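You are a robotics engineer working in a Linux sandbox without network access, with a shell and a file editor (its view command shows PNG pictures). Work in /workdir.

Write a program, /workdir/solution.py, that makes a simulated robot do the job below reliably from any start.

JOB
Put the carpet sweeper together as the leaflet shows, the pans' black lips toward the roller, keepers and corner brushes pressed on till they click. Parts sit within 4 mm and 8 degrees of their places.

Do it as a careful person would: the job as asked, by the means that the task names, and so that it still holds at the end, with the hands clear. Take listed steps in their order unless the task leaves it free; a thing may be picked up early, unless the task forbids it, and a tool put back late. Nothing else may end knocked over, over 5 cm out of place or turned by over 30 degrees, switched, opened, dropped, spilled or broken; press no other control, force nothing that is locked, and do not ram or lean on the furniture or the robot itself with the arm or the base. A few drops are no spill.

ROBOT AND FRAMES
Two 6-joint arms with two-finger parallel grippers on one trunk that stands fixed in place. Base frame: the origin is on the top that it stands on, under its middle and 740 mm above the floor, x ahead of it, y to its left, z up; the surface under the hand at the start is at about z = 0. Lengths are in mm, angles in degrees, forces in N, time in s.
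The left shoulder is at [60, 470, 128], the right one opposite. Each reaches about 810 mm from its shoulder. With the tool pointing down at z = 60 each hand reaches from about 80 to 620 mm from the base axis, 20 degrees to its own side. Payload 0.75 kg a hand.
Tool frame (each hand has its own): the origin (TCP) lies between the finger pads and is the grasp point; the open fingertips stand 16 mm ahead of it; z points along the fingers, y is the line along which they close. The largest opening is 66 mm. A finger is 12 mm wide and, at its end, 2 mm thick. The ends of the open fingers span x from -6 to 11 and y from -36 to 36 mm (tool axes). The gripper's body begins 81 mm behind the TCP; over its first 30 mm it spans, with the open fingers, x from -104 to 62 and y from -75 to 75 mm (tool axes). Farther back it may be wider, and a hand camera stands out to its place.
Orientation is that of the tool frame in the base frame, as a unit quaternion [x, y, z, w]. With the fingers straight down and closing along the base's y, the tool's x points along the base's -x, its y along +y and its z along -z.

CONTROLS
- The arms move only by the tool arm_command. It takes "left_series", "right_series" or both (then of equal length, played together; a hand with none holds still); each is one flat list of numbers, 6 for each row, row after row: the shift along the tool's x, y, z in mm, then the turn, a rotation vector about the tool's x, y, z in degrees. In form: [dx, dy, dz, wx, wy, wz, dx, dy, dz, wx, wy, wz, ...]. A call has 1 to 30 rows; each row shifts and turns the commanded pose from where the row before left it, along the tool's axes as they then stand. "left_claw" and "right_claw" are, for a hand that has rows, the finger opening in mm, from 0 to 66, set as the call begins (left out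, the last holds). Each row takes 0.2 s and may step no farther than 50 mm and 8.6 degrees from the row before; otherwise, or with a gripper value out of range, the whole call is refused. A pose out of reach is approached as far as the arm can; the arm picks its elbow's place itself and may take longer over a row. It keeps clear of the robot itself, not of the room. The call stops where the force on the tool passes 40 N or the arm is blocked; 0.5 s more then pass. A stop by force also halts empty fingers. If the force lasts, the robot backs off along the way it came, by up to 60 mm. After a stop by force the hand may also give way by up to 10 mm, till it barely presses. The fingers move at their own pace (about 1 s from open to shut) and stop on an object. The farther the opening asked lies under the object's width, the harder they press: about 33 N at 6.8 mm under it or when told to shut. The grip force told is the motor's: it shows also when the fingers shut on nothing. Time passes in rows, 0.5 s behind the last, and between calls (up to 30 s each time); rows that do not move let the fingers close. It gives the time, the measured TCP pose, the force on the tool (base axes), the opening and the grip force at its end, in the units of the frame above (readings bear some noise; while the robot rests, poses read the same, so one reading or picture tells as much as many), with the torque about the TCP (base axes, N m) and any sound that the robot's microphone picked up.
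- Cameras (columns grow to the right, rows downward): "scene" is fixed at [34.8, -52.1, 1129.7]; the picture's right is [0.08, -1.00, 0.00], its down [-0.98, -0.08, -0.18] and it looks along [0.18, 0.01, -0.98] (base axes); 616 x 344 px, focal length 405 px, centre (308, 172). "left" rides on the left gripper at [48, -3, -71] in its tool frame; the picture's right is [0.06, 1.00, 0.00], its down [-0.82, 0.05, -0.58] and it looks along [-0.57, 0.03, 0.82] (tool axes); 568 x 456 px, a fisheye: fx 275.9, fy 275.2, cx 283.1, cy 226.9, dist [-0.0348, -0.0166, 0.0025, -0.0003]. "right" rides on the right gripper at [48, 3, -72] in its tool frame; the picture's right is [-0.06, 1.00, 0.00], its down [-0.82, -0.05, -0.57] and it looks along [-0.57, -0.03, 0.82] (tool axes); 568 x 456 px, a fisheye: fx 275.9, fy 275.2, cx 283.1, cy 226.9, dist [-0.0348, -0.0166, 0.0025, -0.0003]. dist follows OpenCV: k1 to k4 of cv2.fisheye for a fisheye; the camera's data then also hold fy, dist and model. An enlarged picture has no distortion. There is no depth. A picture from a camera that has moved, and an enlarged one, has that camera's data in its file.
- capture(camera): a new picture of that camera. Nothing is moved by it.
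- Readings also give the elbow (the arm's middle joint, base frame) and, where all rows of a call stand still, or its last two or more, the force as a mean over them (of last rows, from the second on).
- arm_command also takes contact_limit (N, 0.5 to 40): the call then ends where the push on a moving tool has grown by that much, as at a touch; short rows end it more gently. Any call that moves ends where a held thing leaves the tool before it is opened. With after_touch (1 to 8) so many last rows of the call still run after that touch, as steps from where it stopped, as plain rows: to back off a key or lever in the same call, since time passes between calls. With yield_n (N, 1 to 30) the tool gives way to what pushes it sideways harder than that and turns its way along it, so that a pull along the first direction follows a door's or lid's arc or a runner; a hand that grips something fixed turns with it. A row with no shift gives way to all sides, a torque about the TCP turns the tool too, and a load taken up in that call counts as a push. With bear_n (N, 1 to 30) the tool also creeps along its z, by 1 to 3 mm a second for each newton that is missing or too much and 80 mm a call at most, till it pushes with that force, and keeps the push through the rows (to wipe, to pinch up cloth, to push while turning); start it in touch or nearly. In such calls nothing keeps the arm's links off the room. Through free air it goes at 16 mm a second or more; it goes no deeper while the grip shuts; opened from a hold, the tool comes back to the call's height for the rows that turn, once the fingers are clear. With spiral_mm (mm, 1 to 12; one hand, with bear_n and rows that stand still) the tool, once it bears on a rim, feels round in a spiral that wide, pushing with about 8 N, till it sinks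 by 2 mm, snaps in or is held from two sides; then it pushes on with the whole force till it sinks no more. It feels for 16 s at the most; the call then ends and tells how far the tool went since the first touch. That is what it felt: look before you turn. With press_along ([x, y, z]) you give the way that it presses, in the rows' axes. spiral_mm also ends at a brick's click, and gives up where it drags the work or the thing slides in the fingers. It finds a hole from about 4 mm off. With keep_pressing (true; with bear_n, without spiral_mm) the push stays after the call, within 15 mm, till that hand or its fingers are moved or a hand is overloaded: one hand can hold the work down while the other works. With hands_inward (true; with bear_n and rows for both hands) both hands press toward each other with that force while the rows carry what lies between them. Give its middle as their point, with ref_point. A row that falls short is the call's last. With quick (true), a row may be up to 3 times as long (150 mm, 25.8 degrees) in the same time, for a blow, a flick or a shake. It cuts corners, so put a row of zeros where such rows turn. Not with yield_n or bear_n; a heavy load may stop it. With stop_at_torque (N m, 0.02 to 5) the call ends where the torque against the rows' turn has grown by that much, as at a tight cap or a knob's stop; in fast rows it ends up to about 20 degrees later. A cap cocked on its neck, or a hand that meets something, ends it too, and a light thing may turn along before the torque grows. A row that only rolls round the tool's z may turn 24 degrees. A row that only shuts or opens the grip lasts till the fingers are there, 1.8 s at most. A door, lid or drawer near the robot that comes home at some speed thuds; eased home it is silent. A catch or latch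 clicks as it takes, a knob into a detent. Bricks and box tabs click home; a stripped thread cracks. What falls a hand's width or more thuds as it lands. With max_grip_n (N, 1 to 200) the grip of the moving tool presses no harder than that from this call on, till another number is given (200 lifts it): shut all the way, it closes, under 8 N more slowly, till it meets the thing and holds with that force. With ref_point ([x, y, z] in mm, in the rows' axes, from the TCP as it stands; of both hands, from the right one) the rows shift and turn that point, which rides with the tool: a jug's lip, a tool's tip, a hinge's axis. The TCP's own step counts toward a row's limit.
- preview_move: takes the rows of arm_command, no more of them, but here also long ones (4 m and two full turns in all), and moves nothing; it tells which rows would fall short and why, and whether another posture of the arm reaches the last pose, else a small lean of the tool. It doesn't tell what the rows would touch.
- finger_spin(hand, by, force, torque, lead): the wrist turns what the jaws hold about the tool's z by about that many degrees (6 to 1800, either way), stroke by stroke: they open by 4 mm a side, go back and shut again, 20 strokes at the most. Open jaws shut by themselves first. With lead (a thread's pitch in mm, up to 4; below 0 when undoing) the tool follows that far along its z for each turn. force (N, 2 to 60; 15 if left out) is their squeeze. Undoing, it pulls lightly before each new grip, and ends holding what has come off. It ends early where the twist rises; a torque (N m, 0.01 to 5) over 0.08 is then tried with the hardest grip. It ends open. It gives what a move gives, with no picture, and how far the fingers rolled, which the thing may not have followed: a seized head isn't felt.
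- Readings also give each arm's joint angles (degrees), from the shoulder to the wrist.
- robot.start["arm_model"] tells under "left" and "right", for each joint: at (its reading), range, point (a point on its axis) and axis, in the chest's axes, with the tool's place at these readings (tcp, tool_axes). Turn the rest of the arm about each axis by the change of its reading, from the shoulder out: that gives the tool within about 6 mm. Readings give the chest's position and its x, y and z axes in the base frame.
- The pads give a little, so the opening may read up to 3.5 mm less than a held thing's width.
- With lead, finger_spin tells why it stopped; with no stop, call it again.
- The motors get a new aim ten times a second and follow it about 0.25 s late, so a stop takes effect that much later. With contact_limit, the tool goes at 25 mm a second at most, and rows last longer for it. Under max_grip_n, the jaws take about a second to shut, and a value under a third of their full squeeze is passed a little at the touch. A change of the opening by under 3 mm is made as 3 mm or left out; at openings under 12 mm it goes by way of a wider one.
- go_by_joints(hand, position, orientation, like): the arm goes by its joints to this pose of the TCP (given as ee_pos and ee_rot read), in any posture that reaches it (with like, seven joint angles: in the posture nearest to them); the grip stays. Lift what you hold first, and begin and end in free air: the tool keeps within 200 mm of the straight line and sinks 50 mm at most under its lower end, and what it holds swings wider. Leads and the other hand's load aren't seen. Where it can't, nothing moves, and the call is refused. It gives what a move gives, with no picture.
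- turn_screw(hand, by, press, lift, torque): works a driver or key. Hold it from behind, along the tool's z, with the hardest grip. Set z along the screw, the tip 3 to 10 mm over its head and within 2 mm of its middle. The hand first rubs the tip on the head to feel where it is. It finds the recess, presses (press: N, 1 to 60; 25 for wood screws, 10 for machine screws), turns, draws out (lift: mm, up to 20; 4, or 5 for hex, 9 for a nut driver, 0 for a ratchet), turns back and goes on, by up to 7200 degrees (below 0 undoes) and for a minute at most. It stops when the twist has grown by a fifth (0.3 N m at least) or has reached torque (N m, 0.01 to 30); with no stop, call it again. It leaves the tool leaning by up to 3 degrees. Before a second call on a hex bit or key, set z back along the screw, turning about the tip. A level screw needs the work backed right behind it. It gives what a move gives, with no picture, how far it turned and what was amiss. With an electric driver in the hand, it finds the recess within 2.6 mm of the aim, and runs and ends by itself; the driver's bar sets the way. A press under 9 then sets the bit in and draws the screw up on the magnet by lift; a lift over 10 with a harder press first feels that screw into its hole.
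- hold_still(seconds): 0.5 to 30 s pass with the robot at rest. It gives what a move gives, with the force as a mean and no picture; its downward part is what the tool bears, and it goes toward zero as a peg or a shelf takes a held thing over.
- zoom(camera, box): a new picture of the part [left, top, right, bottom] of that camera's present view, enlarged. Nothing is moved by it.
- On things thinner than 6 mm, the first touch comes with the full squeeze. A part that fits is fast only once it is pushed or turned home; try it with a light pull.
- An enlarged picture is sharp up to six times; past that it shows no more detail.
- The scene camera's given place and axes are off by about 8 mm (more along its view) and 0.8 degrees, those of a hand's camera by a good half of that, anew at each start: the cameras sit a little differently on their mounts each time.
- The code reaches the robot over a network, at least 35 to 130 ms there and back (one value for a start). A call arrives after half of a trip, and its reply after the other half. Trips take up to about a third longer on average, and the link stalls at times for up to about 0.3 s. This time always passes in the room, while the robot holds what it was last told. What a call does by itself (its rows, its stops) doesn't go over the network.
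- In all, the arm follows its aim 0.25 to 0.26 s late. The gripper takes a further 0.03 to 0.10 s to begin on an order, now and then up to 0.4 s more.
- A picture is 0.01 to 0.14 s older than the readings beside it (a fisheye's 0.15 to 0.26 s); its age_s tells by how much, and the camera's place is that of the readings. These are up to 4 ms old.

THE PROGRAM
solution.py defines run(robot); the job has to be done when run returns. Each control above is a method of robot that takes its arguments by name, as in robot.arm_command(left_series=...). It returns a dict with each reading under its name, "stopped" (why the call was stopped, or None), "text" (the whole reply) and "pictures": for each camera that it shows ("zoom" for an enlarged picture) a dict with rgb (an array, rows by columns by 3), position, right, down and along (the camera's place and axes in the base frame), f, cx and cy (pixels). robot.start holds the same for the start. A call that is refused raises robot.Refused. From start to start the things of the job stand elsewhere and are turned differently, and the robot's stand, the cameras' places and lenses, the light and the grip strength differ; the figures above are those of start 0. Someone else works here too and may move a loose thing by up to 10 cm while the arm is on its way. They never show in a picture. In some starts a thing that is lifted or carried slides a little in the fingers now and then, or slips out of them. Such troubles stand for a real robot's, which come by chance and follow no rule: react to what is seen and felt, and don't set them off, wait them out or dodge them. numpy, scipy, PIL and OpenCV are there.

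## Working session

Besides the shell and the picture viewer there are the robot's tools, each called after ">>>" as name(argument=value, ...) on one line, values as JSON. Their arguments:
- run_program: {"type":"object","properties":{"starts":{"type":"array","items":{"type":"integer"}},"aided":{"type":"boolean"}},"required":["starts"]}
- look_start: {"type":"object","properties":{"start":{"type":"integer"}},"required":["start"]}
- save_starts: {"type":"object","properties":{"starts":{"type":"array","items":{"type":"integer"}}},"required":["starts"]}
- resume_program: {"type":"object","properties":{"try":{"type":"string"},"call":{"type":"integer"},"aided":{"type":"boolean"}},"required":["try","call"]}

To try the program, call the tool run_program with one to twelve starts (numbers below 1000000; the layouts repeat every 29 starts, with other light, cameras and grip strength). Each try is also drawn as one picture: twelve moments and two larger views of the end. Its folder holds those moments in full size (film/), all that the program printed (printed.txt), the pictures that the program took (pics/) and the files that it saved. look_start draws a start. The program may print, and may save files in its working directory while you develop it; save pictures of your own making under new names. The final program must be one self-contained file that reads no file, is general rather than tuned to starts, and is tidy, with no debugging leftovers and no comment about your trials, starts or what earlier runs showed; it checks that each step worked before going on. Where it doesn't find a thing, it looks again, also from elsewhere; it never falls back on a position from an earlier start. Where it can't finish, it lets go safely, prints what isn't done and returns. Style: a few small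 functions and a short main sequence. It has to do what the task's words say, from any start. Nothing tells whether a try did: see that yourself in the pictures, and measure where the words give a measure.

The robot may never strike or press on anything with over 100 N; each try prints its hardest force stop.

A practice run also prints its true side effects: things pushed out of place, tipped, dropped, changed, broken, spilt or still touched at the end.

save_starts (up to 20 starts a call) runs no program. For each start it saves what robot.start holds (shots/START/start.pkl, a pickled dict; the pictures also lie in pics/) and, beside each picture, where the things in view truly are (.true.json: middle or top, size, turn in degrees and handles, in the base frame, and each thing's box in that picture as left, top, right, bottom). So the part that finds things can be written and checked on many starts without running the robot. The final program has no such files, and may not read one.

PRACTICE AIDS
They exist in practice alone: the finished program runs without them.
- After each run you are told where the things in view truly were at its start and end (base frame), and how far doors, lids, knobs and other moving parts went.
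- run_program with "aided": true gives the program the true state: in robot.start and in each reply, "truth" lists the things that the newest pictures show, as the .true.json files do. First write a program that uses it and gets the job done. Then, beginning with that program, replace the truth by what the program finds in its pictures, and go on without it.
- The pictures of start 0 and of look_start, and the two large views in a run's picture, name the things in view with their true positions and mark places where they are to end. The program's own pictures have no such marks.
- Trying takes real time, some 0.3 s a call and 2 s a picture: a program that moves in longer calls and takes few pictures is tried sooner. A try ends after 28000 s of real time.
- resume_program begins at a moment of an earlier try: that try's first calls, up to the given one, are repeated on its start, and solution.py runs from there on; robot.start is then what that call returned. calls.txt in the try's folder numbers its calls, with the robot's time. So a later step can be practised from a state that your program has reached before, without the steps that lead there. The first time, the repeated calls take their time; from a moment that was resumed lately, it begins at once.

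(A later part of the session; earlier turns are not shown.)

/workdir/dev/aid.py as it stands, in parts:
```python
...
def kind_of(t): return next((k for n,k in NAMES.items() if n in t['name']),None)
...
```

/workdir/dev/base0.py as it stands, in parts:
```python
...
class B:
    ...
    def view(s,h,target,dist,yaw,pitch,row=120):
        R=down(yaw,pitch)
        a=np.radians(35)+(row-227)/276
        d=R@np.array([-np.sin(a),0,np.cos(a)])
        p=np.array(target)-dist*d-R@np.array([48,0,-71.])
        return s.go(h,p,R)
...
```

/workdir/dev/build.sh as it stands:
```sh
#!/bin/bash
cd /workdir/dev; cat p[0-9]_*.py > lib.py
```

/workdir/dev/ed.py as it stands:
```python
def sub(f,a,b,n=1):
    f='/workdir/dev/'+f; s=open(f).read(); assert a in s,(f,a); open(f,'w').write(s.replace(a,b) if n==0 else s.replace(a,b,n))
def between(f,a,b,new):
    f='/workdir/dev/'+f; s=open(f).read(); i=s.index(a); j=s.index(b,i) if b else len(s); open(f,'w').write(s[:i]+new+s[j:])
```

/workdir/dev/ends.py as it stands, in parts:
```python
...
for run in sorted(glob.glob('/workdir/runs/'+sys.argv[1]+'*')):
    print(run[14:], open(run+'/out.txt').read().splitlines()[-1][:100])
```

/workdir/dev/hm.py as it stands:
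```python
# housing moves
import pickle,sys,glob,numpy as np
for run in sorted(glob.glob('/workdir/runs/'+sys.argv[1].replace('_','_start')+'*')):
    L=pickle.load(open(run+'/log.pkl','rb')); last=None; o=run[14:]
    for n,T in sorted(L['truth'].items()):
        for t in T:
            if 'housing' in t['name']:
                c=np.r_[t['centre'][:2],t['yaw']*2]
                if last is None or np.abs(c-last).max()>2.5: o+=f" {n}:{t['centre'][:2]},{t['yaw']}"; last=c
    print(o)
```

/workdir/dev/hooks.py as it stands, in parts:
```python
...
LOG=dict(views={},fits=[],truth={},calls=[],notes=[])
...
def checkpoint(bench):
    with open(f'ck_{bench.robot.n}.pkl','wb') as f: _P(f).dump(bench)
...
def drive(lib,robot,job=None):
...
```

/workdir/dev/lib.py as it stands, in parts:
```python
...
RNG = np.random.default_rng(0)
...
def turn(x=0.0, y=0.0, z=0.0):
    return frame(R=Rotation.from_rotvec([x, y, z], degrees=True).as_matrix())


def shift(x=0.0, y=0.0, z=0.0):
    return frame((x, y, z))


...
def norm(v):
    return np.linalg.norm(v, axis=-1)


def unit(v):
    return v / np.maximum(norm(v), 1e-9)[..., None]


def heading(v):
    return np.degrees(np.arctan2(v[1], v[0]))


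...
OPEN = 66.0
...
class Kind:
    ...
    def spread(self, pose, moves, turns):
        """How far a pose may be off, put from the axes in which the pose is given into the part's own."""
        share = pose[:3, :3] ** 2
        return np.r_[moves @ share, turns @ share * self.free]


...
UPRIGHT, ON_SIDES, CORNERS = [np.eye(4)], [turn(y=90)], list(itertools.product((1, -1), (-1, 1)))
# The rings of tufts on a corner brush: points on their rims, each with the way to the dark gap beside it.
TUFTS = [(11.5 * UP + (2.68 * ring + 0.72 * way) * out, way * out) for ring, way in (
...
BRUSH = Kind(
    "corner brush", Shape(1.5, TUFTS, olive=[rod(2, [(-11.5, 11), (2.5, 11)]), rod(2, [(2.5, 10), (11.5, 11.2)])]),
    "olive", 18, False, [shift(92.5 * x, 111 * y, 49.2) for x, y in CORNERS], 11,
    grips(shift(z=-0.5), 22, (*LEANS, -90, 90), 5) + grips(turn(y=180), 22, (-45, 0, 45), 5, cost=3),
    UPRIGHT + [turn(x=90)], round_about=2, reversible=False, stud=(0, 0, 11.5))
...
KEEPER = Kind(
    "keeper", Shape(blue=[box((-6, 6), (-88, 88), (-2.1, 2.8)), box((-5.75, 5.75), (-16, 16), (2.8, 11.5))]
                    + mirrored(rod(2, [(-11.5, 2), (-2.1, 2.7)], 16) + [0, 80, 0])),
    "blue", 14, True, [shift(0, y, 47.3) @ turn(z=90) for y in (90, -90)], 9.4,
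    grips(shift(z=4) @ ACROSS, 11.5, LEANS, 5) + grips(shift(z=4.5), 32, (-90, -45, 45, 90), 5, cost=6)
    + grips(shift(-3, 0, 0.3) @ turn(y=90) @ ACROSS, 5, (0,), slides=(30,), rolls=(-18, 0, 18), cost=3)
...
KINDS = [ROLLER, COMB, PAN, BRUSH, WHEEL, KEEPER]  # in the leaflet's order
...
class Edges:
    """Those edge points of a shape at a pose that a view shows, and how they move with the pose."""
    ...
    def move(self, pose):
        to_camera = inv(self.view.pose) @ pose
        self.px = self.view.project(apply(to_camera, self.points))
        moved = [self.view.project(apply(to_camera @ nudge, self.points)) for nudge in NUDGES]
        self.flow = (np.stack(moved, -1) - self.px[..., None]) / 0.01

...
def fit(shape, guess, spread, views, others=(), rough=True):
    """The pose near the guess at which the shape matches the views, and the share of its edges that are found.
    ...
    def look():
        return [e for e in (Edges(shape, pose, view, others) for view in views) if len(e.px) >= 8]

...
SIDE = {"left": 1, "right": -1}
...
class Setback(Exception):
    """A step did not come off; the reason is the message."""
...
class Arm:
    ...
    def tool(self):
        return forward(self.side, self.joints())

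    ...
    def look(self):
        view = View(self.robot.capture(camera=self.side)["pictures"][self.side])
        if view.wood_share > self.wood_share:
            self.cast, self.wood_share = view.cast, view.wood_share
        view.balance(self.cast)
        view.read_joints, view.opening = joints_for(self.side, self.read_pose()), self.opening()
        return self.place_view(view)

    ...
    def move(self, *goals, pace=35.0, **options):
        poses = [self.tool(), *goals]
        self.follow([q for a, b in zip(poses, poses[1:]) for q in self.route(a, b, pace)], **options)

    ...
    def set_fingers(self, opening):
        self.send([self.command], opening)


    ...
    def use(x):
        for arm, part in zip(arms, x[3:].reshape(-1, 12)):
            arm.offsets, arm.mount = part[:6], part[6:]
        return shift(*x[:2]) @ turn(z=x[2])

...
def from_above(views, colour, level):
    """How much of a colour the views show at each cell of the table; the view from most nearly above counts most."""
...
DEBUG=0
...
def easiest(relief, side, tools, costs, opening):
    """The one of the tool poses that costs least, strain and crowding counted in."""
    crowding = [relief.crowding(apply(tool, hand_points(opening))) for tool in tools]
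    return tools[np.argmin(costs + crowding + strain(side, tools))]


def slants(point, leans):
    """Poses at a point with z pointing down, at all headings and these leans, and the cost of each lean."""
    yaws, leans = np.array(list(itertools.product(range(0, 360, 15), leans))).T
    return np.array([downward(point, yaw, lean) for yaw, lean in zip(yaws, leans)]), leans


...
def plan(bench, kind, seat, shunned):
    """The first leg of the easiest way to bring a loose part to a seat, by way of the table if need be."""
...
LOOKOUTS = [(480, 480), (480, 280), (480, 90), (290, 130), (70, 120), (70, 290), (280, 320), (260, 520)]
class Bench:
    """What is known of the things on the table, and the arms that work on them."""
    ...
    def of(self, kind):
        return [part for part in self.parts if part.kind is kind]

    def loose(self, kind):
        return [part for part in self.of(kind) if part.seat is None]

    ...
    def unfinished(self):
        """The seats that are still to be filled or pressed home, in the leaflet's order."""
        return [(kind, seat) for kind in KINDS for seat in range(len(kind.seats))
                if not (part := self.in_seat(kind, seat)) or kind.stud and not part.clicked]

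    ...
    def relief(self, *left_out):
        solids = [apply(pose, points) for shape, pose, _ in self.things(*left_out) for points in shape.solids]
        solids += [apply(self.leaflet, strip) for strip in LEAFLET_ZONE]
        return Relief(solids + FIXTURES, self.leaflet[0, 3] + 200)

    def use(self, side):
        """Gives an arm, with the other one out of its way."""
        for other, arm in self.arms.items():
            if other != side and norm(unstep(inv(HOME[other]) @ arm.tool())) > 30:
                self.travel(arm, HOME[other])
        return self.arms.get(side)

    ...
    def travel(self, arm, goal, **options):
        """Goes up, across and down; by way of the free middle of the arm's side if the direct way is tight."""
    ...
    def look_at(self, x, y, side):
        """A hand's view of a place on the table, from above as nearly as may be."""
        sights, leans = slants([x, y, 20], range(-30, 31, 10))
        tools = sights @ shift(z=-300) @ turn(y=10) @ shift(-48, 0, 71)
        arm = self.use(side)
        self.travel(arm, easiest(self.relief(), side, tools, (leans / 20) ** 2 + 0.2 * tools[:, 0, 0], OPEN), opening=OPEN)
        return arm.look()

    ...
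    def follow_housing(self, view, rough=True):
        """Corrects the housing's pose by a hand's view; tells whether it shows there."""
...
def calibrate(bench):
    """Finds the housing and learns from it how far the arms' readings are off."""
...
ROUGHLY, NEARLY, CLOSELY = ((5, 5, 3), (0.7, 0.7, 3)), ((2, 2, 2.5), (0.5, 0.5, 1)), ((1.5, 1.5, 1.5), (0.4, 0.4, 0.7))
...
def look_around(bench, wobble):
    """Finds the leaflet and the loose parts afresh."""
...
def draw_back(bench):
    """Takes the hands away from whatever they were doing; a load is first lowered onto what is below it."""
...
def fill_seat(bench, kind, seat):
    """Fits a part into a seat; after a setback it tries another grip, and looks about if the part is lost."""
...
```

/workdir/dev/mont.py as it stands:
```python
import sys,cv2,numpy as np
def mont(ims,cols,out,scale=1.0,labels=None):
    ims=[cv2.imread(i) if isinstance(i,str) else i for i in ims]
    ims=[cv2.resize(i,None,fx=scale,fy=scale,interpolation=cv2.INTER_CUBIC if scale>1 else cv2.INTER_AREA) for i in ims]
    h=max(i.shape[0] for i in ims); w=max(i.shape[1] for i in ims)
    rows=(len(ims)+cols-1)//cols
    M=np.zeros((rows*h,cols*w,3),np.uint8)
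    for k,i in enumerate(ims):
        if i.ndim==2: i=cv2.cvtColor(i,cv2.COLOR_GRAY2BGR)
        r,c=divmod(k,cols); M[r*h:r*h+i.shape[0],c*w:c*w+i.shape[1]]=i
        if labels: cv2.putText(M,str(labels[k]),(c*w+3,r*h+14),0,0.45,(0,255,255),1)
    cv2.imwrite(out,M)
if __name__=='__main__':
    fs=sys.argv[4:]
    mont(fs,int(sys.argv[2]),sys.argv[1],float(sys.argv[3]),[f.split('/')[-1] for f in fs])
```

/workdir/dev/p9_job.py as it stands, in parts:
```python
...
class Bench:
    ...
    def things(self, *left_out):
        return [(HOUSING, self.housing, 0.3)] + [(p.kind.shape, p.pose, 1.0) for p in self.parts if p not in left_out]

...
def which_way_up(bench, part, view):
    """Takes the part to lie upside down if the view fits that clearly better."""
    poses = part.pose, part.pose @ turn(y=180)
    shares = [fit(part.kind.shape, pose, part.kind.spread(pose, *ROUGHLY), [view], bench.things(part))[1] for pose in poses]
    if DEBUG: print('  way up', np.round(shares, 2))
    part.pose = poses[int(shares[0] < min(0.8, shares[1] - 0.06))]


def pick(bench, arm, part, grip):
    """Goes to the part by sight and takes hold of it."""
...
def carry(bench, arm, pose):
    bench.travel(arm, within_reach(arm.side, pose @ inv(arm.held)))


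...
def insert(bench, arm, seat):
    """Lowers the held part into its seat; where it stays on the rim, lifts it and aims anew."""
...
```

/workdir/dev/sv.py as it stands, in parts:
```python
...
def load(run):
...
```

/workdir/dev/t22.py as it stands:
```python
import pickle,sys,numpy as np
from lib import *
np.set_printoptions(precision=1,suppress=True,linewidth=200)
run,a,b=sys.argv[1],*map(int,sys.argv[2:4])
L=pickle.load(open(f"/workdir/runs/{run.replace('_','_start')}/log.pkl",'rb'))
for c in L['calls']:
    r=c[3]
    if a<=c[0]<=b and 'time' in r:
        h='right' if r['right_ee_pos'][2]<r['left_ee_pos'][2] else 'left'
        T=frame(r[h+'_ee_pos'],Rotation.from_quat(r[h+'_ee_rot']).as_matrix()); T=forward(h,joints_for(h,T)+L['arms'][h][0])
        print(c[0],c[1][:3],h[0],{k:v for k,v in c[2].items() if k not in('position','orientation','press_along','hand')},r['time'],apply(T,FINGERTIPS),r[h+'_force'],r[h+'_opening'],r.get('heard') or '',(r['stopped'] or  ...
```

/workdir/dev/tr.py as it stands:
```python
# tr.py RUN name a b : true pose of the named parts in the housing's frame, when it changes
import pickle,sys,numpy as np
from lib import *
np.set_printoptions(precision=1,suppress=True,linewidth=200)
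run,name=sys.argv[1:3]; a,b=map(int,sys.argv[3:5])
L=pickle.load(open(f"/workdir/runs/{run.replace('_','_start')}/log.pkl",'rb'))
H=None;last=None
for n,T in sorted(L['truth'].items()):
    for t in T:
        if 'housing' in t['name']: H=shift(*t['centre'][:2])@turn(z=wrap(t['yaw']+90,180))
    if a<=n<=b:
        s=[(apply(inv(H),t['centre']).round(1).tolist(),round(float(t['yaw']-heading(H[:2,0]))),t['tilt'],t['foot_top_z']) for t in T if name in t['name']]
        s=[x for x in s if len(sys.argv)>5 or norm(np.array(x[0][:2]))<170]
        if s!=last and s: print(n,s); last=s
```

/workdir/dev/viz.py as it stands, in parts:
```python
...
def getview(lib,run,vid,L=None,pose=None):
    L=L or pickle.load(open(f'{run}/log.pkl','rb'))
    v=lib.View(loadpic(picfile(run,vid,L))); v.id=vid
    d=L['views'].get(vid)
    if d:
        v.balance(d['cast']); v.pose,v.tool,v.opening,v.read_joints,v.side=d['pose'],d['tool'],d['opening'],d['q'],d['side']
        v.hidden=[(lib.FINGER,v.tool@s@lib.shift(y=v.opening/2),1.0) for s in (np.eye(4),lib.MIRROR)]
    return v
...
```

```bash
cd /workdir/dev; export OMP_NUM_THREADS=1 OPENBLAS_NUM_THREADS=1; cat > t63.py <<'E'
import lib,glob,pickle,sys,re
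from lib import *
from viz import *
K={'keeper':KEEPER,'corner brush':BRUSH}[sys.argv[1]]
for run in sorted(sum([glob.glob('/workdir/runs/'+a.replace('_','_start')+'*') for a in sys.argv[2:]],[])):
    L=pickle.load(open(run+'/log.pkl','rb')); o=run[-11:]
    for n in [int(m[1]) for m in re.finditer(rf'^{K.name} \d (\d+)\n plan',open(run+'/out.txt').read(),re.M)][:6]:
        fs=[f for f in L['fits'] if f['n']>n and f['shape'] in('KEEPER','BRUSH')][:1]
        for f in fs:
            v=getview(lib,run,f['views'][0][0],L); r=[]
            for flip in(0,180):
                g=f['guess']@turn(y=flip); p,s=fit(K.shape,g,K.spread(g,*ROUGHLY),[v]); N=len(Edges(K.shape,p,v,[]).px); r.append((100*s,N*(s-.67)))
            o+=' | %.0f/%.0f %.0f/%.0f'%tuple(np.array(r).T.ravel())
    print(o,flush=True)
E
python t63.py keeper 027 028; python t63.py "corner brush" 028; python t22.py 028_2 80 92; python tr.py 028_2 roller 75 135 all
```

```text
/027_start2 | 97/75 39/13 | 80/58 26/-21 | 9/7 -114/-136
027_start28 | 93/73 34/9 | 88/72 48/11 | 97/70 60/8
/027_start3 | 98/77 42/16 | 85/75 42/17 | 98/70 61/6
027_start53 | 96/75 38/13 | 98/77 41/17 | 98/77 41/17
027_start63 | 96/78 39/18 | 95/76 36/15 | 100/77 44/17
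027_start65 | 98/79 41/20 | 99/70 64/8
027_start69 | 89/65 43/-4 | 97/77 40/17 | 97/77 40/17
/027_start9 | 95/77 38/16 | 72/84 9/39 | 92/84 33/28 | 61/77 -12/23 | 93/86 34/31 | 66/83 -1/38
/028_start2 | 98/77 41/17 | 100/79 43/20 | 98/78 41/19
/028_start4 | 98/77 42/17 | 83/69 25/3 | 92/69 51/6
/028_start9 | 96/77 39/17 | 95/94 37/45 | 95/97 38/50 | 95/97 38/50 | 95/95 37/47 | 95/96 37/48
/028_start2 | 88/74 37/4 | 98/88 54/13 | 99/88 43/10 | 99/86 43/9
/028_start4 | 83/77 25/5 | 88/65 37/-2 | 99/96 46/15 | 96/83 44/8 | 93/77 45/6
/028_start9 | 96/92 42/13 | 91/80 34/7 | 95/77 42/5 | 99/100 42/8
81 arm l {'contact_limit': 22} 168.2 [466.7 327.4  15. ] [-0.9, 1.2, -0.5] 54.0  
83 arm l {} 169.8 [465.4 328.9  16. ] [-0.7, 0.3, 0.6] 54.0  
84 arm l {} 171.2 [463.5 328.4  14.2] [-0.8, 1.6, -0.4] 54.0  
85 arm l {'left_claw': 0.0} 173.0 [464.5 328.2  14.1] [2.0, -1.0, 0.9] 39.8  
86 arm l {} 174.8 [464.9 328.5  57.6] [0.5, 0.3, -2.5] 38.7  
87 arm l {} 178.3 [344.8  44.6  98.2] [0.7, -2.0, 0.8] 0.0  stopped in row 12 (l
88 go_ l {} 179.1 [344.2  45.3  93.3] [-0.4, 0.0, 1.8] 0.0  
89 arm l {'left_claw': 12.0} 180.2 [343.7  45.9  91.7] [-0.3, 1.5, -0.1] 12.0  
90 arm l {} 181.6 [343.5  45.8 119. ] [-1.6, 4.2, -1.5] 12.0  
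91 arm l {'left_claw': 66.0} 182.8 [345.1  56.5 168.4] [-0.9, 1.1, -1.2] 65.5  
92 arm r {'left_claw': 66.0} 186.5 [ 295.9 -470.7  225.2] [0.6, -0.4, 0.0] 66.0  
75 [([129.8, 300.3, 29.0], -89, 11, [4.0, 54.0])]
85 [([130.8, 300.3, 29.0], -89, 12, [4.0, 54.0])]
86 [([131.8, 300.3, 74.0], -89, 16, [47.0, 101.0])]
87 [([28.9, 109.3, 65.0], 73, 105, [38.0, 91.0])]
```

```bash
cd /workdir/dev; export OMP_NUM_THREADS=1 OPENBLAS_NUM_THREADS=1; python - <<'E'
import pickle,glob,numpy as np
for run in sorted(glob.glob('/workdir/runs/02[5-8]_*/log.pkl')):
    L=pickle.load(open(run,'rb')); o=run[14:-8]; C={c[0]:c for c in L['calls']}
    n0=[c[0] for c in L['calls'] if c[2].get('left_claw')==0 or c[2].get('right_claw')==0][0]; h='left' if 'left_claw' in C[n0][2] else 'right'
    for n in range(n0,n0+6):
        t=[t for t in L['truth'].get(n,[]) if 'roller' in t['name']]
        if t and 'time' in C[n][3]: t=t[0]; o+=f" | z{t['centre'][2]:.0f} h{t['foot_top_z'][1]-t['foot_top_z'][0]:.0f} t{t['tilt']} o{C[n][3][h+'_opening']}"
    print(o,C[n0][3][h+'_grasp_force'], t and t['size'] if isinstance(t,dict) else '')
E
ls ../runs/028_start2/pics | sed -n 36,44p
```

```text
025_start13 | z29 h50 t12 o40.7 | z72 h51 t11 o40.7 | z101 h52 t11 o40.7 | z48 h52 t12 o40.7 | z24 h51 t12 o40.7 26.0 [190.0, 43.0, 43.0]
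025_start17 | z29 h52 t12 o40.6 | z71 h51 t12 o40.6 | z98 h53 t12 o40.6 | z52 h53 t12 o40.6 33.0 
025_start2 | z29 h51 t10 o39.8 | z73 h51 t10 o39.8 | z102 h50 t10 o39.8 | z54 h51 t10 o39.8 32.5 
025_start20 | z29 h50 t12 o40.6 | z74 h52 t12 o40.6 | z100 h51 t12 o40.6 | z54 h52 t12 o40.6 25.9 
025_start23 | z29 h50 t11 o40.8 | z75 h51 t12 o40.8 | z109 h53 t11 o40.6 | z102 h51 t11 o40.6 | z54 h51 t11 o40.6 25.0 [190.0, 43.0, 43.0]
025_start28 | z30 h50 t10 o40.0 | z73 h50 t10 o40.0 | z115 h53 t10 o39.9 | z100 h52 t10 o39.9 | z52 h55 t10 o39.9 30.9 [190.0, 43.0, 43.0]
025_start3 | z29 h50 t11 o39.6 | z71 h51 t10 o39.6 | z78 h81 t168 o38.3 | z49 h99 t162 o37.0 26.9 
025_start9 | z29 h49 t10 o39.5 | z73 h50 t9 o39.5 | z103 h51 t10 o39.5 | z56 h50 t10 o39.5 33.3 
026_start17 | z29 h50 t12 o40.2 | z71 h51 t11 o40.2 | z99 h51 t11 o40.2 | z52 h53 t11 o40.2 32.9 
027_start2 | z30 h53 t14 o39.0 | z73 h52 t13 o39.0 | z102 h54 t13 o38.9 | z54 h54 t14 o38.9 33.6 
027_start28 | z29 h51 t11 o39.8 | z72 h51 t11 o39.8 | z111 h51 t11 o39.8 | z100 h52 t11 o39.8 | z55 h53 t11 o39.7 30.5 [190.0, 43.0, 43.0]
027_start3 | z29 h49 t9 o39.9 | z72 h50 t9 o39.9 | z103 h51 t9 o39.6 | z55 h50 t9 o39.6 26.9 
027_start53 | z29 h52 t12 o41.0 | z73 h52 t12 o41.0 | z101 h79 t15 o41.0 | z54 h73 t14 o40.9 25.7 
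027_start63 | z29 h52 t12 o40.7 | z73 h51 t12 o40.7 | z103 h51 t12 o40.7 | z54 h54 t12 o40.7 22.0 
027_start65 | z29 h50 t11 o40.6 | z73 h52 t11 o40.6 | z99 h51 t11 o40.6 | z53 h53 t12 o40.6 31.5 
027_start69 | z29 h50 t11 o40.5 | z72 h51 t11 o40.5 | z103 h53 t11 o40.5 | z55 h58 t12 o40.5 32.9 
027_start9 | z29 h50 t10 o40.0 | z71 h50 t10 o40.0 | z100 h57 t17 o38.6 | z58 h55 t16 o38.6 32.8 
028_start2 | z29 h50 t12 o39.8 | z74 h54 t16 o38.7 | z65 h53 t105 o0.0 | z65 h53 t105 o0.0 | z65 h53 t105 o12.0 | z65 h53 t105 o12.0 32.8 [190.0, 43.0, 43.0]
028_start4 | z29 h50 t10 o39.8 | z71 h50 t10 o39.8 | z109 h52 t10 o39.8 | z103 h51 t11 o39.8 | z57 h50 t10 o39.8 32.5 [190.0, 43.0, 43.0]
028_start9 | z30 h49 t9 o39.7 | z72 h50 t8 o39.7 | z100 h50 t9 o39.7 | z55 h51 t9 o39.7 33.2 
042_right.png
047_scene.json
047_scene.png
051_left.json
051_left.png
055_left.json
055_left.png
057_left.json
057_left.png
```

```bash
cd /workdir/dev; export OMP_NUM_THREADS=1 OPENBLAS_NUM_THREADS=1; python - <<'E'
from ed import *
between('p9_job.py','def which_way_up(','def pick(','''def which_way_up(bench, part, view):
    """Takes the part to lie the other way up if that explains more of the edges in the view."""
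    def evidence(guess):
        shape, others = part.kind.shape, bench.things(part)
        pose, share = fit(shape, guess, part.kind.spread(guess, *ROUGHLY), [view], others)
        if DEBUG: print('  way up', round(share, 2), round((share - 0.6) * len(Edges(shape, pose, view, others).px)))
        return (share - 0.6) * len(Edges(shape, pose, view, others).px)

    part.pose = max(part.pose, part.pose @ turn(y=180), key=evidence)


''')
E
./build.sh
cat >> hooks.py <<'E'
def practise_drops(lib,plan,seed=0):
    """dev only: lets the n-th final carry of a kind fall on the way, to practise the recovery. plan: {(kind name, n): share of the way}"""
    count={}; insert=lib.insert
    def my_insert(bench,arm,seat):
        name=arm.load.kind.name; count[name]=count.get(name,0)+1; f=plan.get((name,count[name]))
        if f is None: return insert(bench,arm,seat)
        follow=arm.follow
        def cut(path,**k):
            del arm.follow; n=max(1,min(int(len(path)*f),len(path)-1)); print('DROP',name,bench.robot.n)
            follow(path[:n],learn=False); follow(path[n-1:n+1],learn=False,opening=66); arm.set_fingers(0)
            raise lib.Setback('dropped for practice')
        arm.follow=cut; lib.carry(bench,arm,bench.housing@lib.shift(z=60)@seat)
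    lib.insert=my_insert
E
cat > ../solution.py <<'E'
import sys; sys.path.insert(0,'/workdir/dev')
import hooks,lib,traceback,numpy as np
lib.DEBUG=1; lib.checkpoint=hooks.checkpoint
def run(robot):
    rng=np.random.default_rng(int(abs(robot.start['left_ee_pos'][0]*10)))
    hooks.practise_drops(lib,{(k.name,int(rng.integers(1,len(k.seats)+1))):rng.uniform(.4,1.1) for k in lib.KINDS})
    hooks.drive(lib,robot)
E
sed -i "s/\[-900:\]/[-1100:]/; s/l\[:110\]/l.replace('; trying again','')[:80]/" hooks.py
```

```text
(no output)
```

>>> run_program(starts=[38,6], aided=true)

```text
start 38: the program ran to its end; ended at 897 s after 423 calls; force stops 0; side effects: none; picture: runs/029_start38/film.png
truly, at the start (base frame, mm): carpet sweeper housing middle [338.0, -5.0, 24.0], turned -90.0 degrees; brush roller middle [468.0, 300.0, 29.0], turned -90.0 degrees; sweeper comb middle [403.0, 300.0, 31.0], turned -90.0 degrees; dust pan middle [286.0, -511.0, 26.0], turned -169.0 degrees; sweeper wheel middle [309.0, -214.0, 31.0], turned -90.0 degrees; sweeper wheel middle [309.0, -278.0, 31.0], turned -90.0 degrees; sweeper comb middle [358.0, 300.0, 31.0], turned -90.0 degrees; dust pan middle [388.0, -310.0, 30.0], turned -90.0 degrees; sweeper wheel middle [309.0, -342.0, 31.0], turned -90.0 degrees; sweeper wheel middle [309.0, -406.0, 31.0], turned -90.0 degrees; axle keeper middle [223.0, 168.0, 15.0], turned 106.0 degrees; corner brush middle [500.0, -95.0, 12.0], turned 96.0 degrees; corner brush middle [200.0, -164.0, 12.0], turned -5.0 degrees; axle keeper middle [185.0, 326.0, 12.0], turned -14.0 degrees; corner brush middle [136.0, -44.0, 12.0], turned 134.0 degrees; corner brush middle [152.0, -301.0, 12.0], turned -16.0 degrees
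truly, at the end (base frame, mm): 
roller: dropped for practice
roller: the fingers missed the roller
roller: stopped in row 6 (left hand): the force on the tool changed by as much a
roller: stopped in row 6 (left hand): the force on the tool changed by as much a
roller: the fingers missed the roller
roller: stopped in row 5 (left hand): the force on the tool changed by as much a
roller: the roller has been moved
roller: the fingers missed the roller
roller: stopped in row 3 (left hand): the force on the tool changed by as much a
roller: stopped in row 3 (left hand): the force on the tool changed by as much a
roller: stopped in row 4 (left hand): the force on the tool changed by as much a
roller: stopped in row 7 (left hand): the force on the tool changed by as much a
roller: stopped in row 6 (left hand): the held thing left the tool; the commande
Stopped: a roller was not found
Not done: roller 1, comb 1, comb 2, pan 1, pan 2, corner brush 1, corner brush 2
 423 calls

start 6: the program ran to its end; ended at 1326 s after 567 calls; force stops 0; side effects: none; picture: runs/029_start6/film.png
truly, at the start (base frame, mm): carpet sweeper housing middle [265.0, 54.0, 24.0], turned -94.0 degrees; brush roller middle [417.0, 350.0, 29.0], turned -90.0 degrees; sweeper comb middle [353.0, 350.0, 31.0], turned -90.0 degrees; dust pan middle [425.0, -260.0, 30.0], turned -90.0 degrees; sweeper wheel middle [259.0, -164.0, 31.0], turned -90.0 degrees; sweeper wheel middle [259.0, -228.0, 31.0], turned -90.0 degrees; sweeper comb middle [308.0, 350.0, 31.0], turned -90.0 degrees; dust pan middle [338.0, -260.0, 30.0], turned -90.0 degrees; sweeper wheel middle [259.0, -292.0, 31.0], turned -90.0 degrees; sweeper wheel middle [259.0, -356.0, 31.0], turned -90.0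 degrees; axle keeper middle [72.0, 269.0, 12.0], turned -160.0 degrees; corner brush middle [430.0, 41.0, 12.0], turned 2.0 degrees; corner brush middle [221.0, -444.0, 12.0], turned -118.0 degrees; axle keeper middle [201.0, 350.0, 18.0], turned 0.0 degrees; corner brush middle [69.0, -207.0, 12.0], turned -149.0 degrees; corner brush middle [30.0, -100.0, 12.0], turned -160.0 degrees
truly, at the end (base frame, mm): carpet sweeper housing middle [265.0, 54.0, 24.0], turned -94.0 degrees; brush roller middle [265.0, 55.0, 38.0], turned 85.0 degrees; sweeper comb middle [296.0, 50.0, 35.0], turned -94.0 degrees; dust pan middle [425.0, -260.0, 30.0], turned -90.0 degrees; sweeper wheel middle [259.0, -164.0, 31.0], turned -90.0 degrees; sweeper wheel middle [259.0, -228.0, 31.0], turned -90.0 degrees; sweeper comb middle [315.0, 198.0, 21.0], turned 180.0 degrees; dust pan middle [338.0, -260.0, 30.0], turned -90.0 degrees; sweeper wheel middle [259.0, -292.0, 31.0], turned -90.0 degrees; sweeper wheel middle [259.0, -356.0, 31.0], turned -90.0 degrees; axle keeper middle [72.0, 269.0, 12.0], turned -160.0 degrees; corner brush middle [430.0, 41.0, 12.0], turned 2.0 degrees; corner brush middle [221.0, -444.0, 12.0], turned -118.0 degrees; axle keeper middle [200.0, 350.0, 18.0], turned 0.0 degrees; corner brush middle [69.0, -207.0, 12.0], turned -149.0 degrees; corner brush middle [30.0, -100.0, 12.0], turned -160.0 degrees
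roller: dropped for practice
roller: the roller is not between the fingers
roller: the roller is not between the fingers
roller: the roller is not between the fingers
comb: dropped for practice
comb: there is no way to take hold of the comb where it lies
comb: there is no way to take hold of the comb where it lies
comb: the comb is not where it was
comb: there is no way to take hold of the comb where it lies
Stopped: a comb was not found
Not done: comb 2, pan 1, pan 2, corner brush 1, corner brush 2, corner brush 3,
 567 calls
```

```bash
cd /workdir/dev; export OMP_NUM_THREADS=1 OPENBLAS_NUM_THREADS=1; awk '/^DROP/{f=1} f' ../runs/029_start38/out.txt | grep -v "leaflet\|  housing" | head -48 | cut -c1-130; python tr.py 029_38 roller 75 430 all; python hm.py 029
```

```text
DROP roller 86
  setback dropped for practice
roller: dropped for practice; trying again
roller 0 92
 spot roller 0.67 [437.0, 174.0, 25.0]
 spot comb 0.76 [347.0, 300.0, 28.0]
 spot comb 0.43 [386.0, 299.0, 29.0]
 spot pan 0.1 [249.0, 639.0, 30.0]
 spot pan 0.11 [394.0, 635.0, 30.0]
 spot pan 0.57 [376.0, -308.0, 30.0]
 spot pan 0.03 [665.0, 4.0, 30.0]
 spot pan 0.16 [609.0, 173.0, 30.0]
 spot pan 0.06 [677.0, 172.0, 30.0]
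 spot pan 0.1 [125.0, 664.0, 30.0]
 spot pan 0.61 [276.0, -508.0, 29.0]
 spot corner brush 0.59 [142.0, -299.0, 15.0]
 spot corner brush 0.75 [489.0, -93.0, 14.0]
 spot corner brush 0.5 [126.0, -44.0, 14.0]
 spot corner brush 0.68 [189.0, -163.0, 15.0]
 spot wheel 0.55 [297.0, -277.0, 31.0]
 spot wheel 0.49 [297.0, -341.0, 29.0]
 spot wheel 0.52 [297.0, -213.0, 31.0]
 spot wheel 0.06 [414.0, -617.0, 29.0]
 spot wheel 0.08 [384.0, -119.0, 73.0]
 spot wheel 0.05 [555.0, -20.0, 29.0]
 spot wheel 0.12 [216.0, -494.0, 29.0]
 spot wheel 0.04 [324.0, -624.0, 22.0]
 spot wheel 0.51 [297.0, -404.0, 32.0]
 spot keeper 0.8 [213.0, 170.0, 14.0]
 spot keeper 0.38 [176.0, 329.0, 15.0]
roller 0 130
 plan left 16 cost 0.3 0.7 0.0 to [328.  -4.  37.   0.  -0.  -0.]
  part 0.84 0.64 [ 4.   0.1  0.5  0.1  0.  -0.9]
  part 0.84 0.55 [ 0.2  1.2  0.5  0.1 -0.   0.2]
  part 0.77 0.59 [ 0.6 -0.4  0.2  0.   0.   0.1]
  grip 47.5 33.1 [ -0.3   2.  -11.4  -0.6  -0.9  -0.3]
roller: the fingers missed the roller; trying again
roller 0 149
 spot roller 0.68 [438.0, 176.0, 25.0]
 spot comb 0.3 [388.0, 300.0, 27.0]
 spot comb 0.78 [349.0, 301.0, 28.0]
 spot pan 0.15 [235.0, 639.0, 30.0]
 spot pan 0.11 [482.0, 652.0, 29.0]
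 spot pan 0.09 [413.0, 653.0, 30.0]
 spot pan 0.58 [376.0, -307.0, 29.0]
 spot pan 0.02 [673.0, -1.0, 30.0]
 spot pan 0.05 [573.0, 37.0, 30.0]
 spot pan 0.7 [274.0, -509.0, 27.0]
75 [([130.0, 305.0, 29.0], -90, 11, [4.0, 54.0])]
85 [([130.0, 305.0, 29.0], -90, 13, [3.0, 56.0])]
86 [([130.0, 306.0, 72.0], -90, 12, [46.0, 99.0])]
87 [([111.0, 178.0, 110.0], -90, 12, [83.0, 136.0])]
88 [([112.0, 181.0, 33.0], -67, 31, [-2.0, 69.0])]
138 [([112.0, 181.0, 33.0], -67, 32, [-2.0, 69.0])]
142 [([112.0, 181.0, 33.0], -68, 32, [-2.0, 68.0])]
143 [([112.0, 180.0, 33.0], -68, 32, [-2.0, 68.0])]
144 [([113.0, 180.0, 33.0], -68, 33, [-2.0, 68.0])]
146 [([114.0, 181.0, 35.0], -67, 39, [0.0, 71.0])]
147 [([113.0, 181.0, 32.0], -69, 46, [-2.0, 66.0])]
148 [([113.0, 180.0, 32.0], -69, 45, [-2.0, 67.0])]
193 [([113.0, 180.0, 32.0], -69, 45, [-2.0, 66.0])]
196 [([113.0, 180.0, 32.0], -69, 45, [-2.0, 67.0])]
202 [([113.0, 180.0, 32.0], -69, 46, [-2.0, 67.0])]
216 [([113.0, 180.0, 32.0], -69, 46, [-2.0, 66.0])]
221 [([113.0, 181.0, 32.0], -68, 46, [-2.0, 67.0])]
222 [([114.0, 180.0, 32.0], -69, 46, [-2.0, 66.0])]
223 [([113.0, 180.0, 32.0], -69, 46, [-2.0, 66.0])]
269 [([114.0, 174.0, 53.0], -68, 50, [22.0, 84.0])]
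270 [([117.0, 172.0, 102.0], -67, 54, [60.0, 143.0])]
029_start38 0:[338.0, -5.0],-90.0
029_start6 0:[265.0, 54.0],-94.0
```

View /workdir/runs/029_start38/film.png

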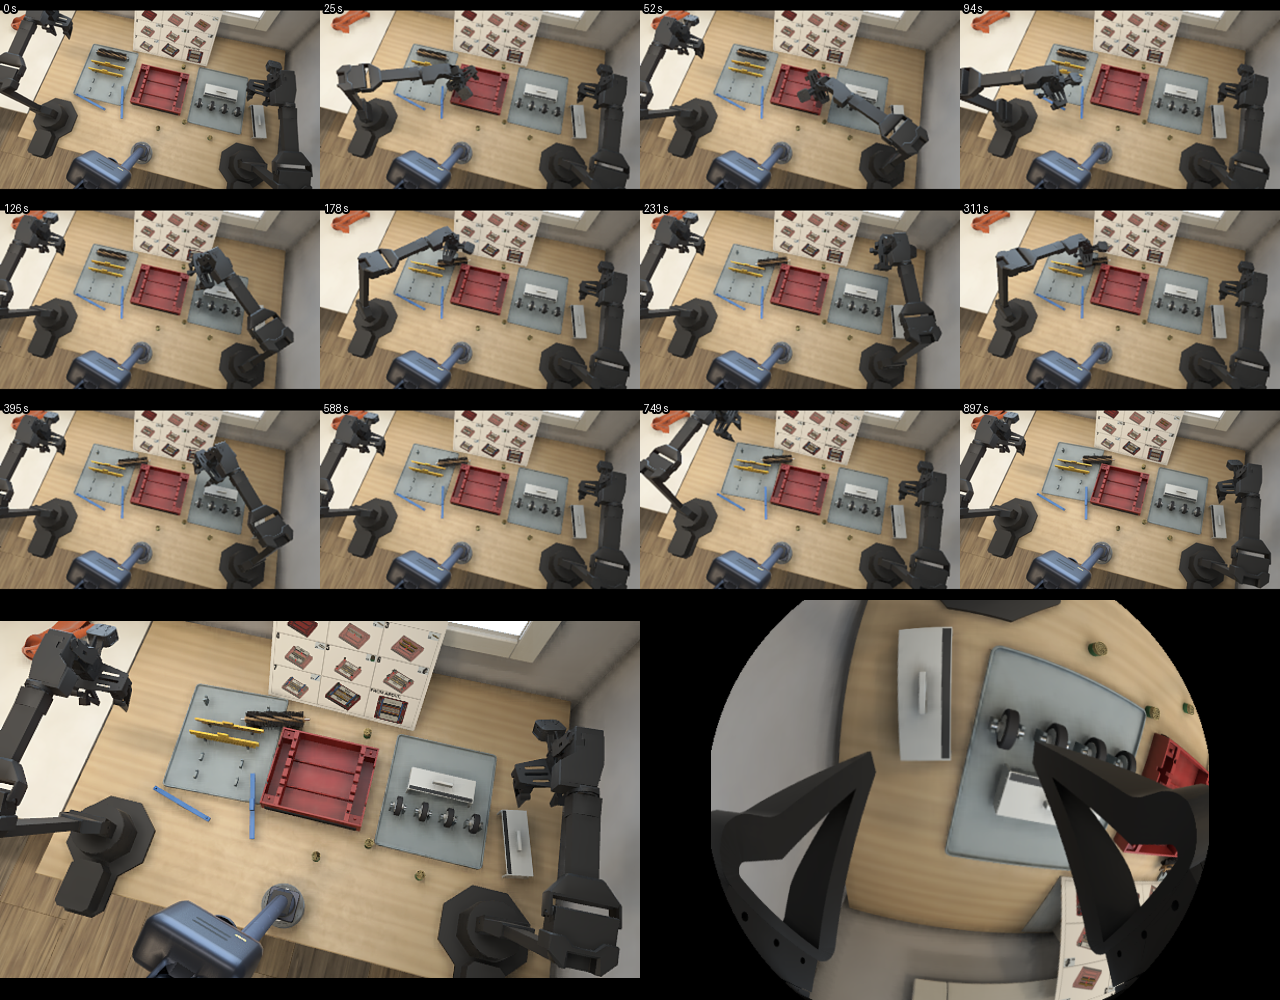

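```bash
cd /workdir/dev; export OMP_NUM_THREADS=1 OPENBLAS_NUM_THREADS=1; awk '/^DROP/{f=1} f' ../runs/029_start6/out.txt | grep -v "leaflet\|  housing\|spot [pwk]\|spot corn" | cut -c1-130 | awk 'NR<26 || /DROP comb/{g=1} g{print; if(NR==25)g=0}' | head -60; python tr.py 029_6 roller 75 260 all | head -8;  python tr.py 029_6 comb 330 560 all | head; cat t37.py
```

```text
DROP roller 84
  setback dropped for practice
roller: dropped for practice; trying again
roller 0 90
 spot roller 0.54 [443.0, 205.0, 25.0]
 spot comb 0.88 [313.0, 346.0, 29.0]
 spot comb 0.72 [359.0, 346.0, 29.0]
roller 0 126
 plan left 16 cost 0.3 0.3 0.0 to [270.  51.  37.   0.  -0.  -5.]
  part 0.85 0.33 [ 2.3  1.9 -0.4  0.1  0.   0.4]
  part 0.82 0.3 [-1.2 -0.5 -0.   0.   0.  -0.6]
  part 0.58 0.22 [ 0.2  0.1 -0.4 -0.  -0.   0.2]
  part 0.63 0.25 [ 1.6 -2.4 12.9 -5.5  0.   2.1]
roller: the roller is not between the fingers; trying again
roller 0 136
 spot roller 0.52 [433.0, 204.0, 25.0]
 spot comb 0.79 [314.0, 346.0, 29.0]
 spot comb 0.74 [359.0, 347.0, 30.0]
roller 0 172
 plan left 6 cost 0.3 0.3 0.0 to [270.  51.  37.   0.  -0.  -5.]
  part 0.72 0.43 [-2.6 -6.5 -0.8 -0.2 -0.  -0.4]
  part 0.67 0.32 [-0.9  0.4 -0.6 -0.   0.  -0.9]
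  part 0.57 0.1 [-0.8  0.2 -0.2 -0.  -0.  -0. ]
  part 0.71 0.11 [-6.8  3.6  7.8 -5.5  0.  -7.5]
roller: the roller is not between the fingers; trying again
DROP comb 330
  setback dropped for practice
comb: dropped for practice; trying again
comb 1 336
 spot comb 0.37 [324.0, 189.0, 5.0]
comb 1 372
comb: there is no way to take hold of the comb where it lies; trying again
comb 1 372
 spot comb 0.34 [322.0, 201.0, 7.0]
comb 1 411
comb: there is no way to take hold of the comb where it lies; trying again
comb 1 411
 spot comb 0.29 [320.0, 203.0, 7.0]
 spot comb 0.49 [300.0, 29.0, 38.0]
 spot comb 0.34 [292.0, 7.0, 33.0]
  part 0.12 0.21 [ 0.5  0.4  2.4 -0.3  0.1 -0.5]
  part 0.42 0.2 [-3.7  0.5 11.2 -5.6  2.5 -5.3]
comb 1 454
 spot comb 0.26 [310.0, 199.0, 8.0]
comb 1 490
 spot comb 0.33 [308.0, 203.0, 7.0]
comb 1 528
 plan left 24 cost 8.6 7.3 0.0 to [240.  53.  34.   0.  -0.  -5.]
  part 0.58 -0.0 [-1.2  0.7 -6.9  0.3  0.1  0.1]
  part 0.43 0.41 [-8.7 -4.1 -0.6 -7.6 14.9 -5.4]
comb: the comb is not where it was; trying again
comb 1 531
 spot comb 0.34 [321.0, 186.0, 6.0]
comb 1 566
comb: there is no way to take hold of the comb where it lies; trying again
comb 1 566
Stopped: a comb was not found
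Not done: comb 2, pan 1, pan 2, corner brush 1, corner brush 2, corner brush 3, corner brush 4, wheel 1, wheel 2, wheel 3, wheel 4
75 [([131.0, 305.9, 29.0], -86, 11, [4.0, 54.0])]
83 [([131.0, 305.9, 30.0], -86, 13, [3.0, 56.0])]
84 [([132.0, 305.0, 73.0], -86, 13, [46.0, 99.0])]
85 [([132.3, 200.7, 111.0], -147, 13, [84.0, 139.0])]
86 [([153.9, 164.1, 45.0], -169, 71, [-9.0, 98.0])]
330 [([31.2, -1.8, 35.0], -90, 0, [10.0, 59.0]), ([23.2, 298.3, 77.0], -86, 1, [52.0, 102.0])]
331 [([31.2, -1.8, 35.0], -90, 0, [10.0, 59.0]), ([36.8, 162.0, 111.0], -174, 0, [86.0, 136.0])]
332 [([31.2, -1.8, 35.0], -90, 0, [10.0, 59.0]), ([39.8, 147.1, 21.0], 184, 38, [0.0, 41.0])]
# dropped poses
import sys; sys.argv=['']
src=open('t19.py').read().replace("for s in map(int,sys.argv[1:]):","for s in (0,13,23):").replace("    t0=time.time(); out=[]","""    for k,R,xy in ((COMB,turn(y=90),(200,200)),(BRUSH,turn(x=90),(170,-130)),(WHEEL,turn(x=56),(160,-200)),(PAN,turn(),None),(ROLLER,turn(),None)):
        if xy: b.of(k)[0].pose=shift(*xy)@turn(z=RNG.uniform(0,360))@k.rests[1]
    t0=time.time(); out=[]""")
exec(src)
```

View /workdir/runs/029_start6/film.png

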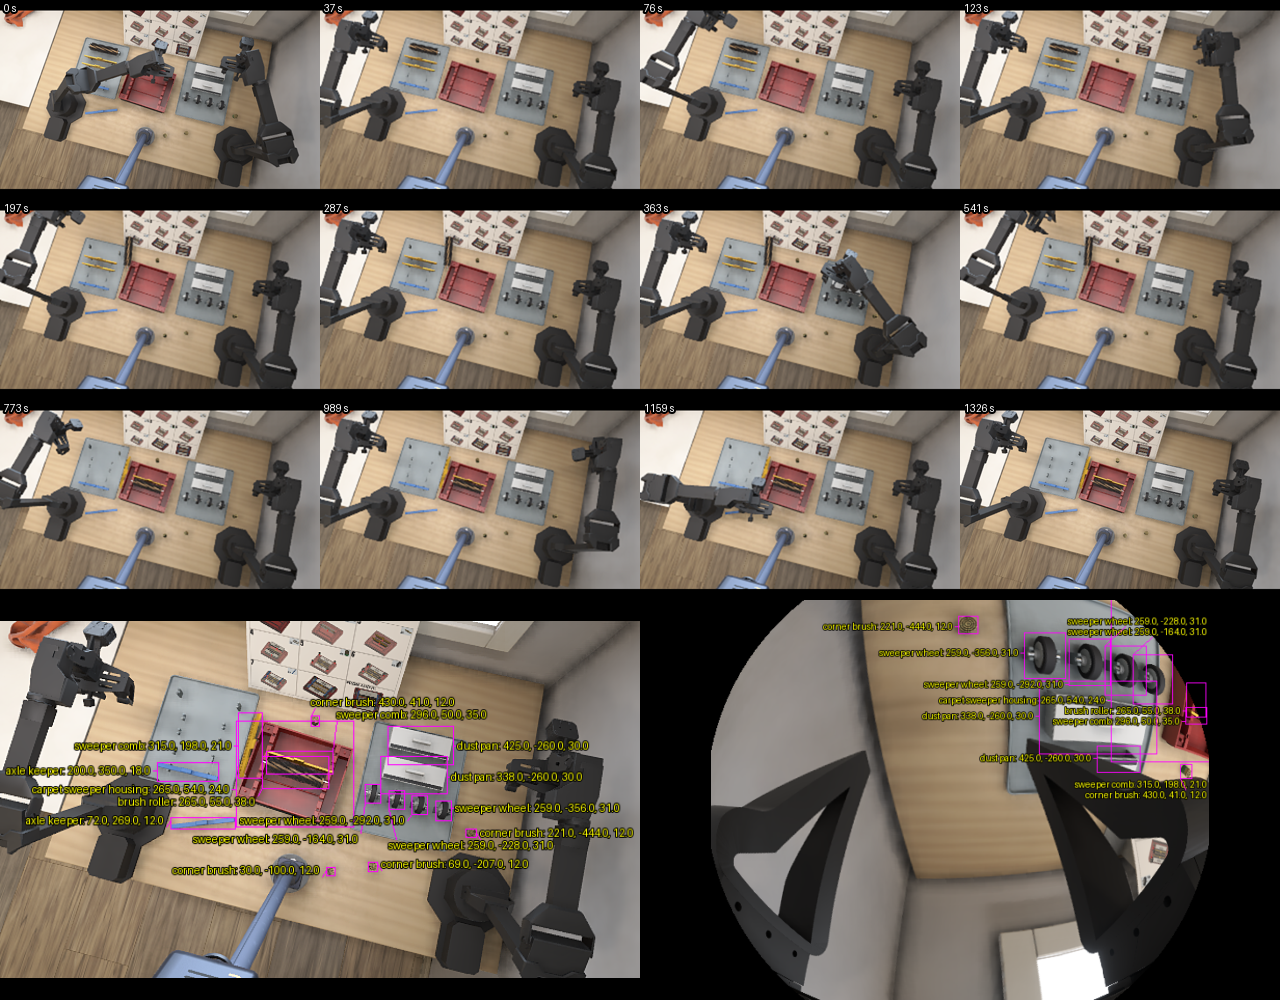

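```bash
cd /workdir/dev; export OMP_NUM_THREADS=1 OPENBLAS_NUM_THREADS=1; python - <<'E'
from ed import *
between('p9_job.py','    def look_at(','    def follow_housing(','''    def look_at(self, point, side, distance, slant=(0, 0)):
        """A hand's view of a point from above, as nearly as may be along a line of this slant."""
        sights, _ = slants(point, range(-30, 31, 10))
        tools = sights @ shift(z=-distance) @ turn(y=10) @ shift(-48, 0, 71)
        costs = (8 + 40 * norm(slant)) * norm(sights[:, :2, 2] - slant) ** 2 + 0.2 * tools[:, 0, 0]
        arm = self.use(side)
        self.travel(arm, easiest(self.relief(), side, tools, costs, OPEN), opening=OPEN)
        return arm.look()

    def survey(self, wobble):
        """Views of the whole table."""
        places = [([x, y * SIDE[side], 20], side) for side in SIDE for x, y in LOOKOUTS]
        views = [self.look_at(place + RNG.uniform(-wobble, wobble, 3) * [1, 1, 0], side, 300) for place, side in places]
        self.wood = from_above(views, "wood", 0) > 0.5
        return views

    def look_round_about(self, point):
        """Views of a point from four sides."""
        side = "left" if point[1] > 0 else "right"
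        return [self.look_at(point, side, 240, slant) for slant in 0.5 * unit(np.array([[1, 1], [1, -1], [-1, -1], [-1, 1]]))]

''')
E
./build.sh
cat > dropset.py <<'E'
import hooks,lib,pickle,aid
from lib import *
def job(robot,benches):
    seed=int(abs(robot.start['left_ee_pos'][0]*10)); rng=np.random.default_rng(seed)
    bench=Bench(robot); calibrate(bench); look_around(bench,0); S=hooks.LOG['samples']=[]
    first=FIRST
    for kind,seat in bench.unfinished():
        if kind in KINDS[:first]: fill_seat(bench,kind,seat)
    def things(): return hooks.LOG['truth'][max(hooks.LOG['truth'])]
    for kind,seat in bench.unfinished():
        try:
            leg=plan(bench,kind,seat,np.zeros((2,len(kind.grips)))); arm=bench.use(leg.side); part=leg.part
            pick(bench,arm,part,leg.grip); arm.move(shift(z=45)@arm.tool(),pace=10)
            follow=arm.follow; f=rng.uniform(.5,1.15)
            def cut(path,**k):
                del arm.follow; n=max(1,min(int(len(path)*f),len(path)-1))
                follow(path[:n],learn=False); follow(path[n-1:n+1],learn=False,opening=66)
            arm.follow=cut; carry(bench,arm,bench.housing@shift(z=60)@kind.seats[seat] if rng.random()<.7 and leg.final else shift(*rng.uniform(-100,100,2))@bench.housing@shift(z=100)@turn(z=heading(part.pose[:2,1])-90))
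            at=(arm.tool()@arm.held)[:3,3]; arm.load=None; bench.parts.remove(part)
            robot.hold_still(seconds=2.0); bench.look_at(at*[1,1,0]+[0,0,30],arm.side,300)
            old=[p.pose[:3,3] for p in bench.of(kind)]+[s['at'] for s in S if s['kind']==kind.name]
            ts=[t for t in things() if aid.kind_of(t) is kind and all(norm(np.subtract(t['centre'],o))>16 for o in old)]
            if not ts: print('SAMPLE',kind.name,'out of view again'); continue
            t=min(ts,key=lambda t:norm(np.subtract(t['centre'],at)))
            aim=np.r_[np.array(t['centre'][:2])+rng.uniform(-15,15,2),30]
            views=bench.look_round_about(aim); hooks.checkpoint(bench)
            S.append(dict(kind=kind.name,at=np.array(t['centre']),truth=t,aim=aim,drop=at,views=[v.id for v in views],n=robot.n,all=things()))
            print('SAMPLE',kind.name,at.round(),t['centre'],t['yaw'],t['tilt'])
        except Setback as why:
            print('skip',kind.name,why); draw_back(bench)
            if bench.loose(kind): bench.parts.remove(leg.part if leg.part in bench.parts else bench.loose(kind)[0])
        except ValueError: pass
E
cat > ../solution.py <<'E'
import sys; sys.path.insert(0,'/workdir/dev')
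import hooks,lib,dropset
lib.DEBUG=1; lib.checkpoint=hooks.checkpoint; dropset.FIRST=0
def run(robot):
    hooks.drive(lib,robot,dropset.job)
E
```

```text
(no output)
```

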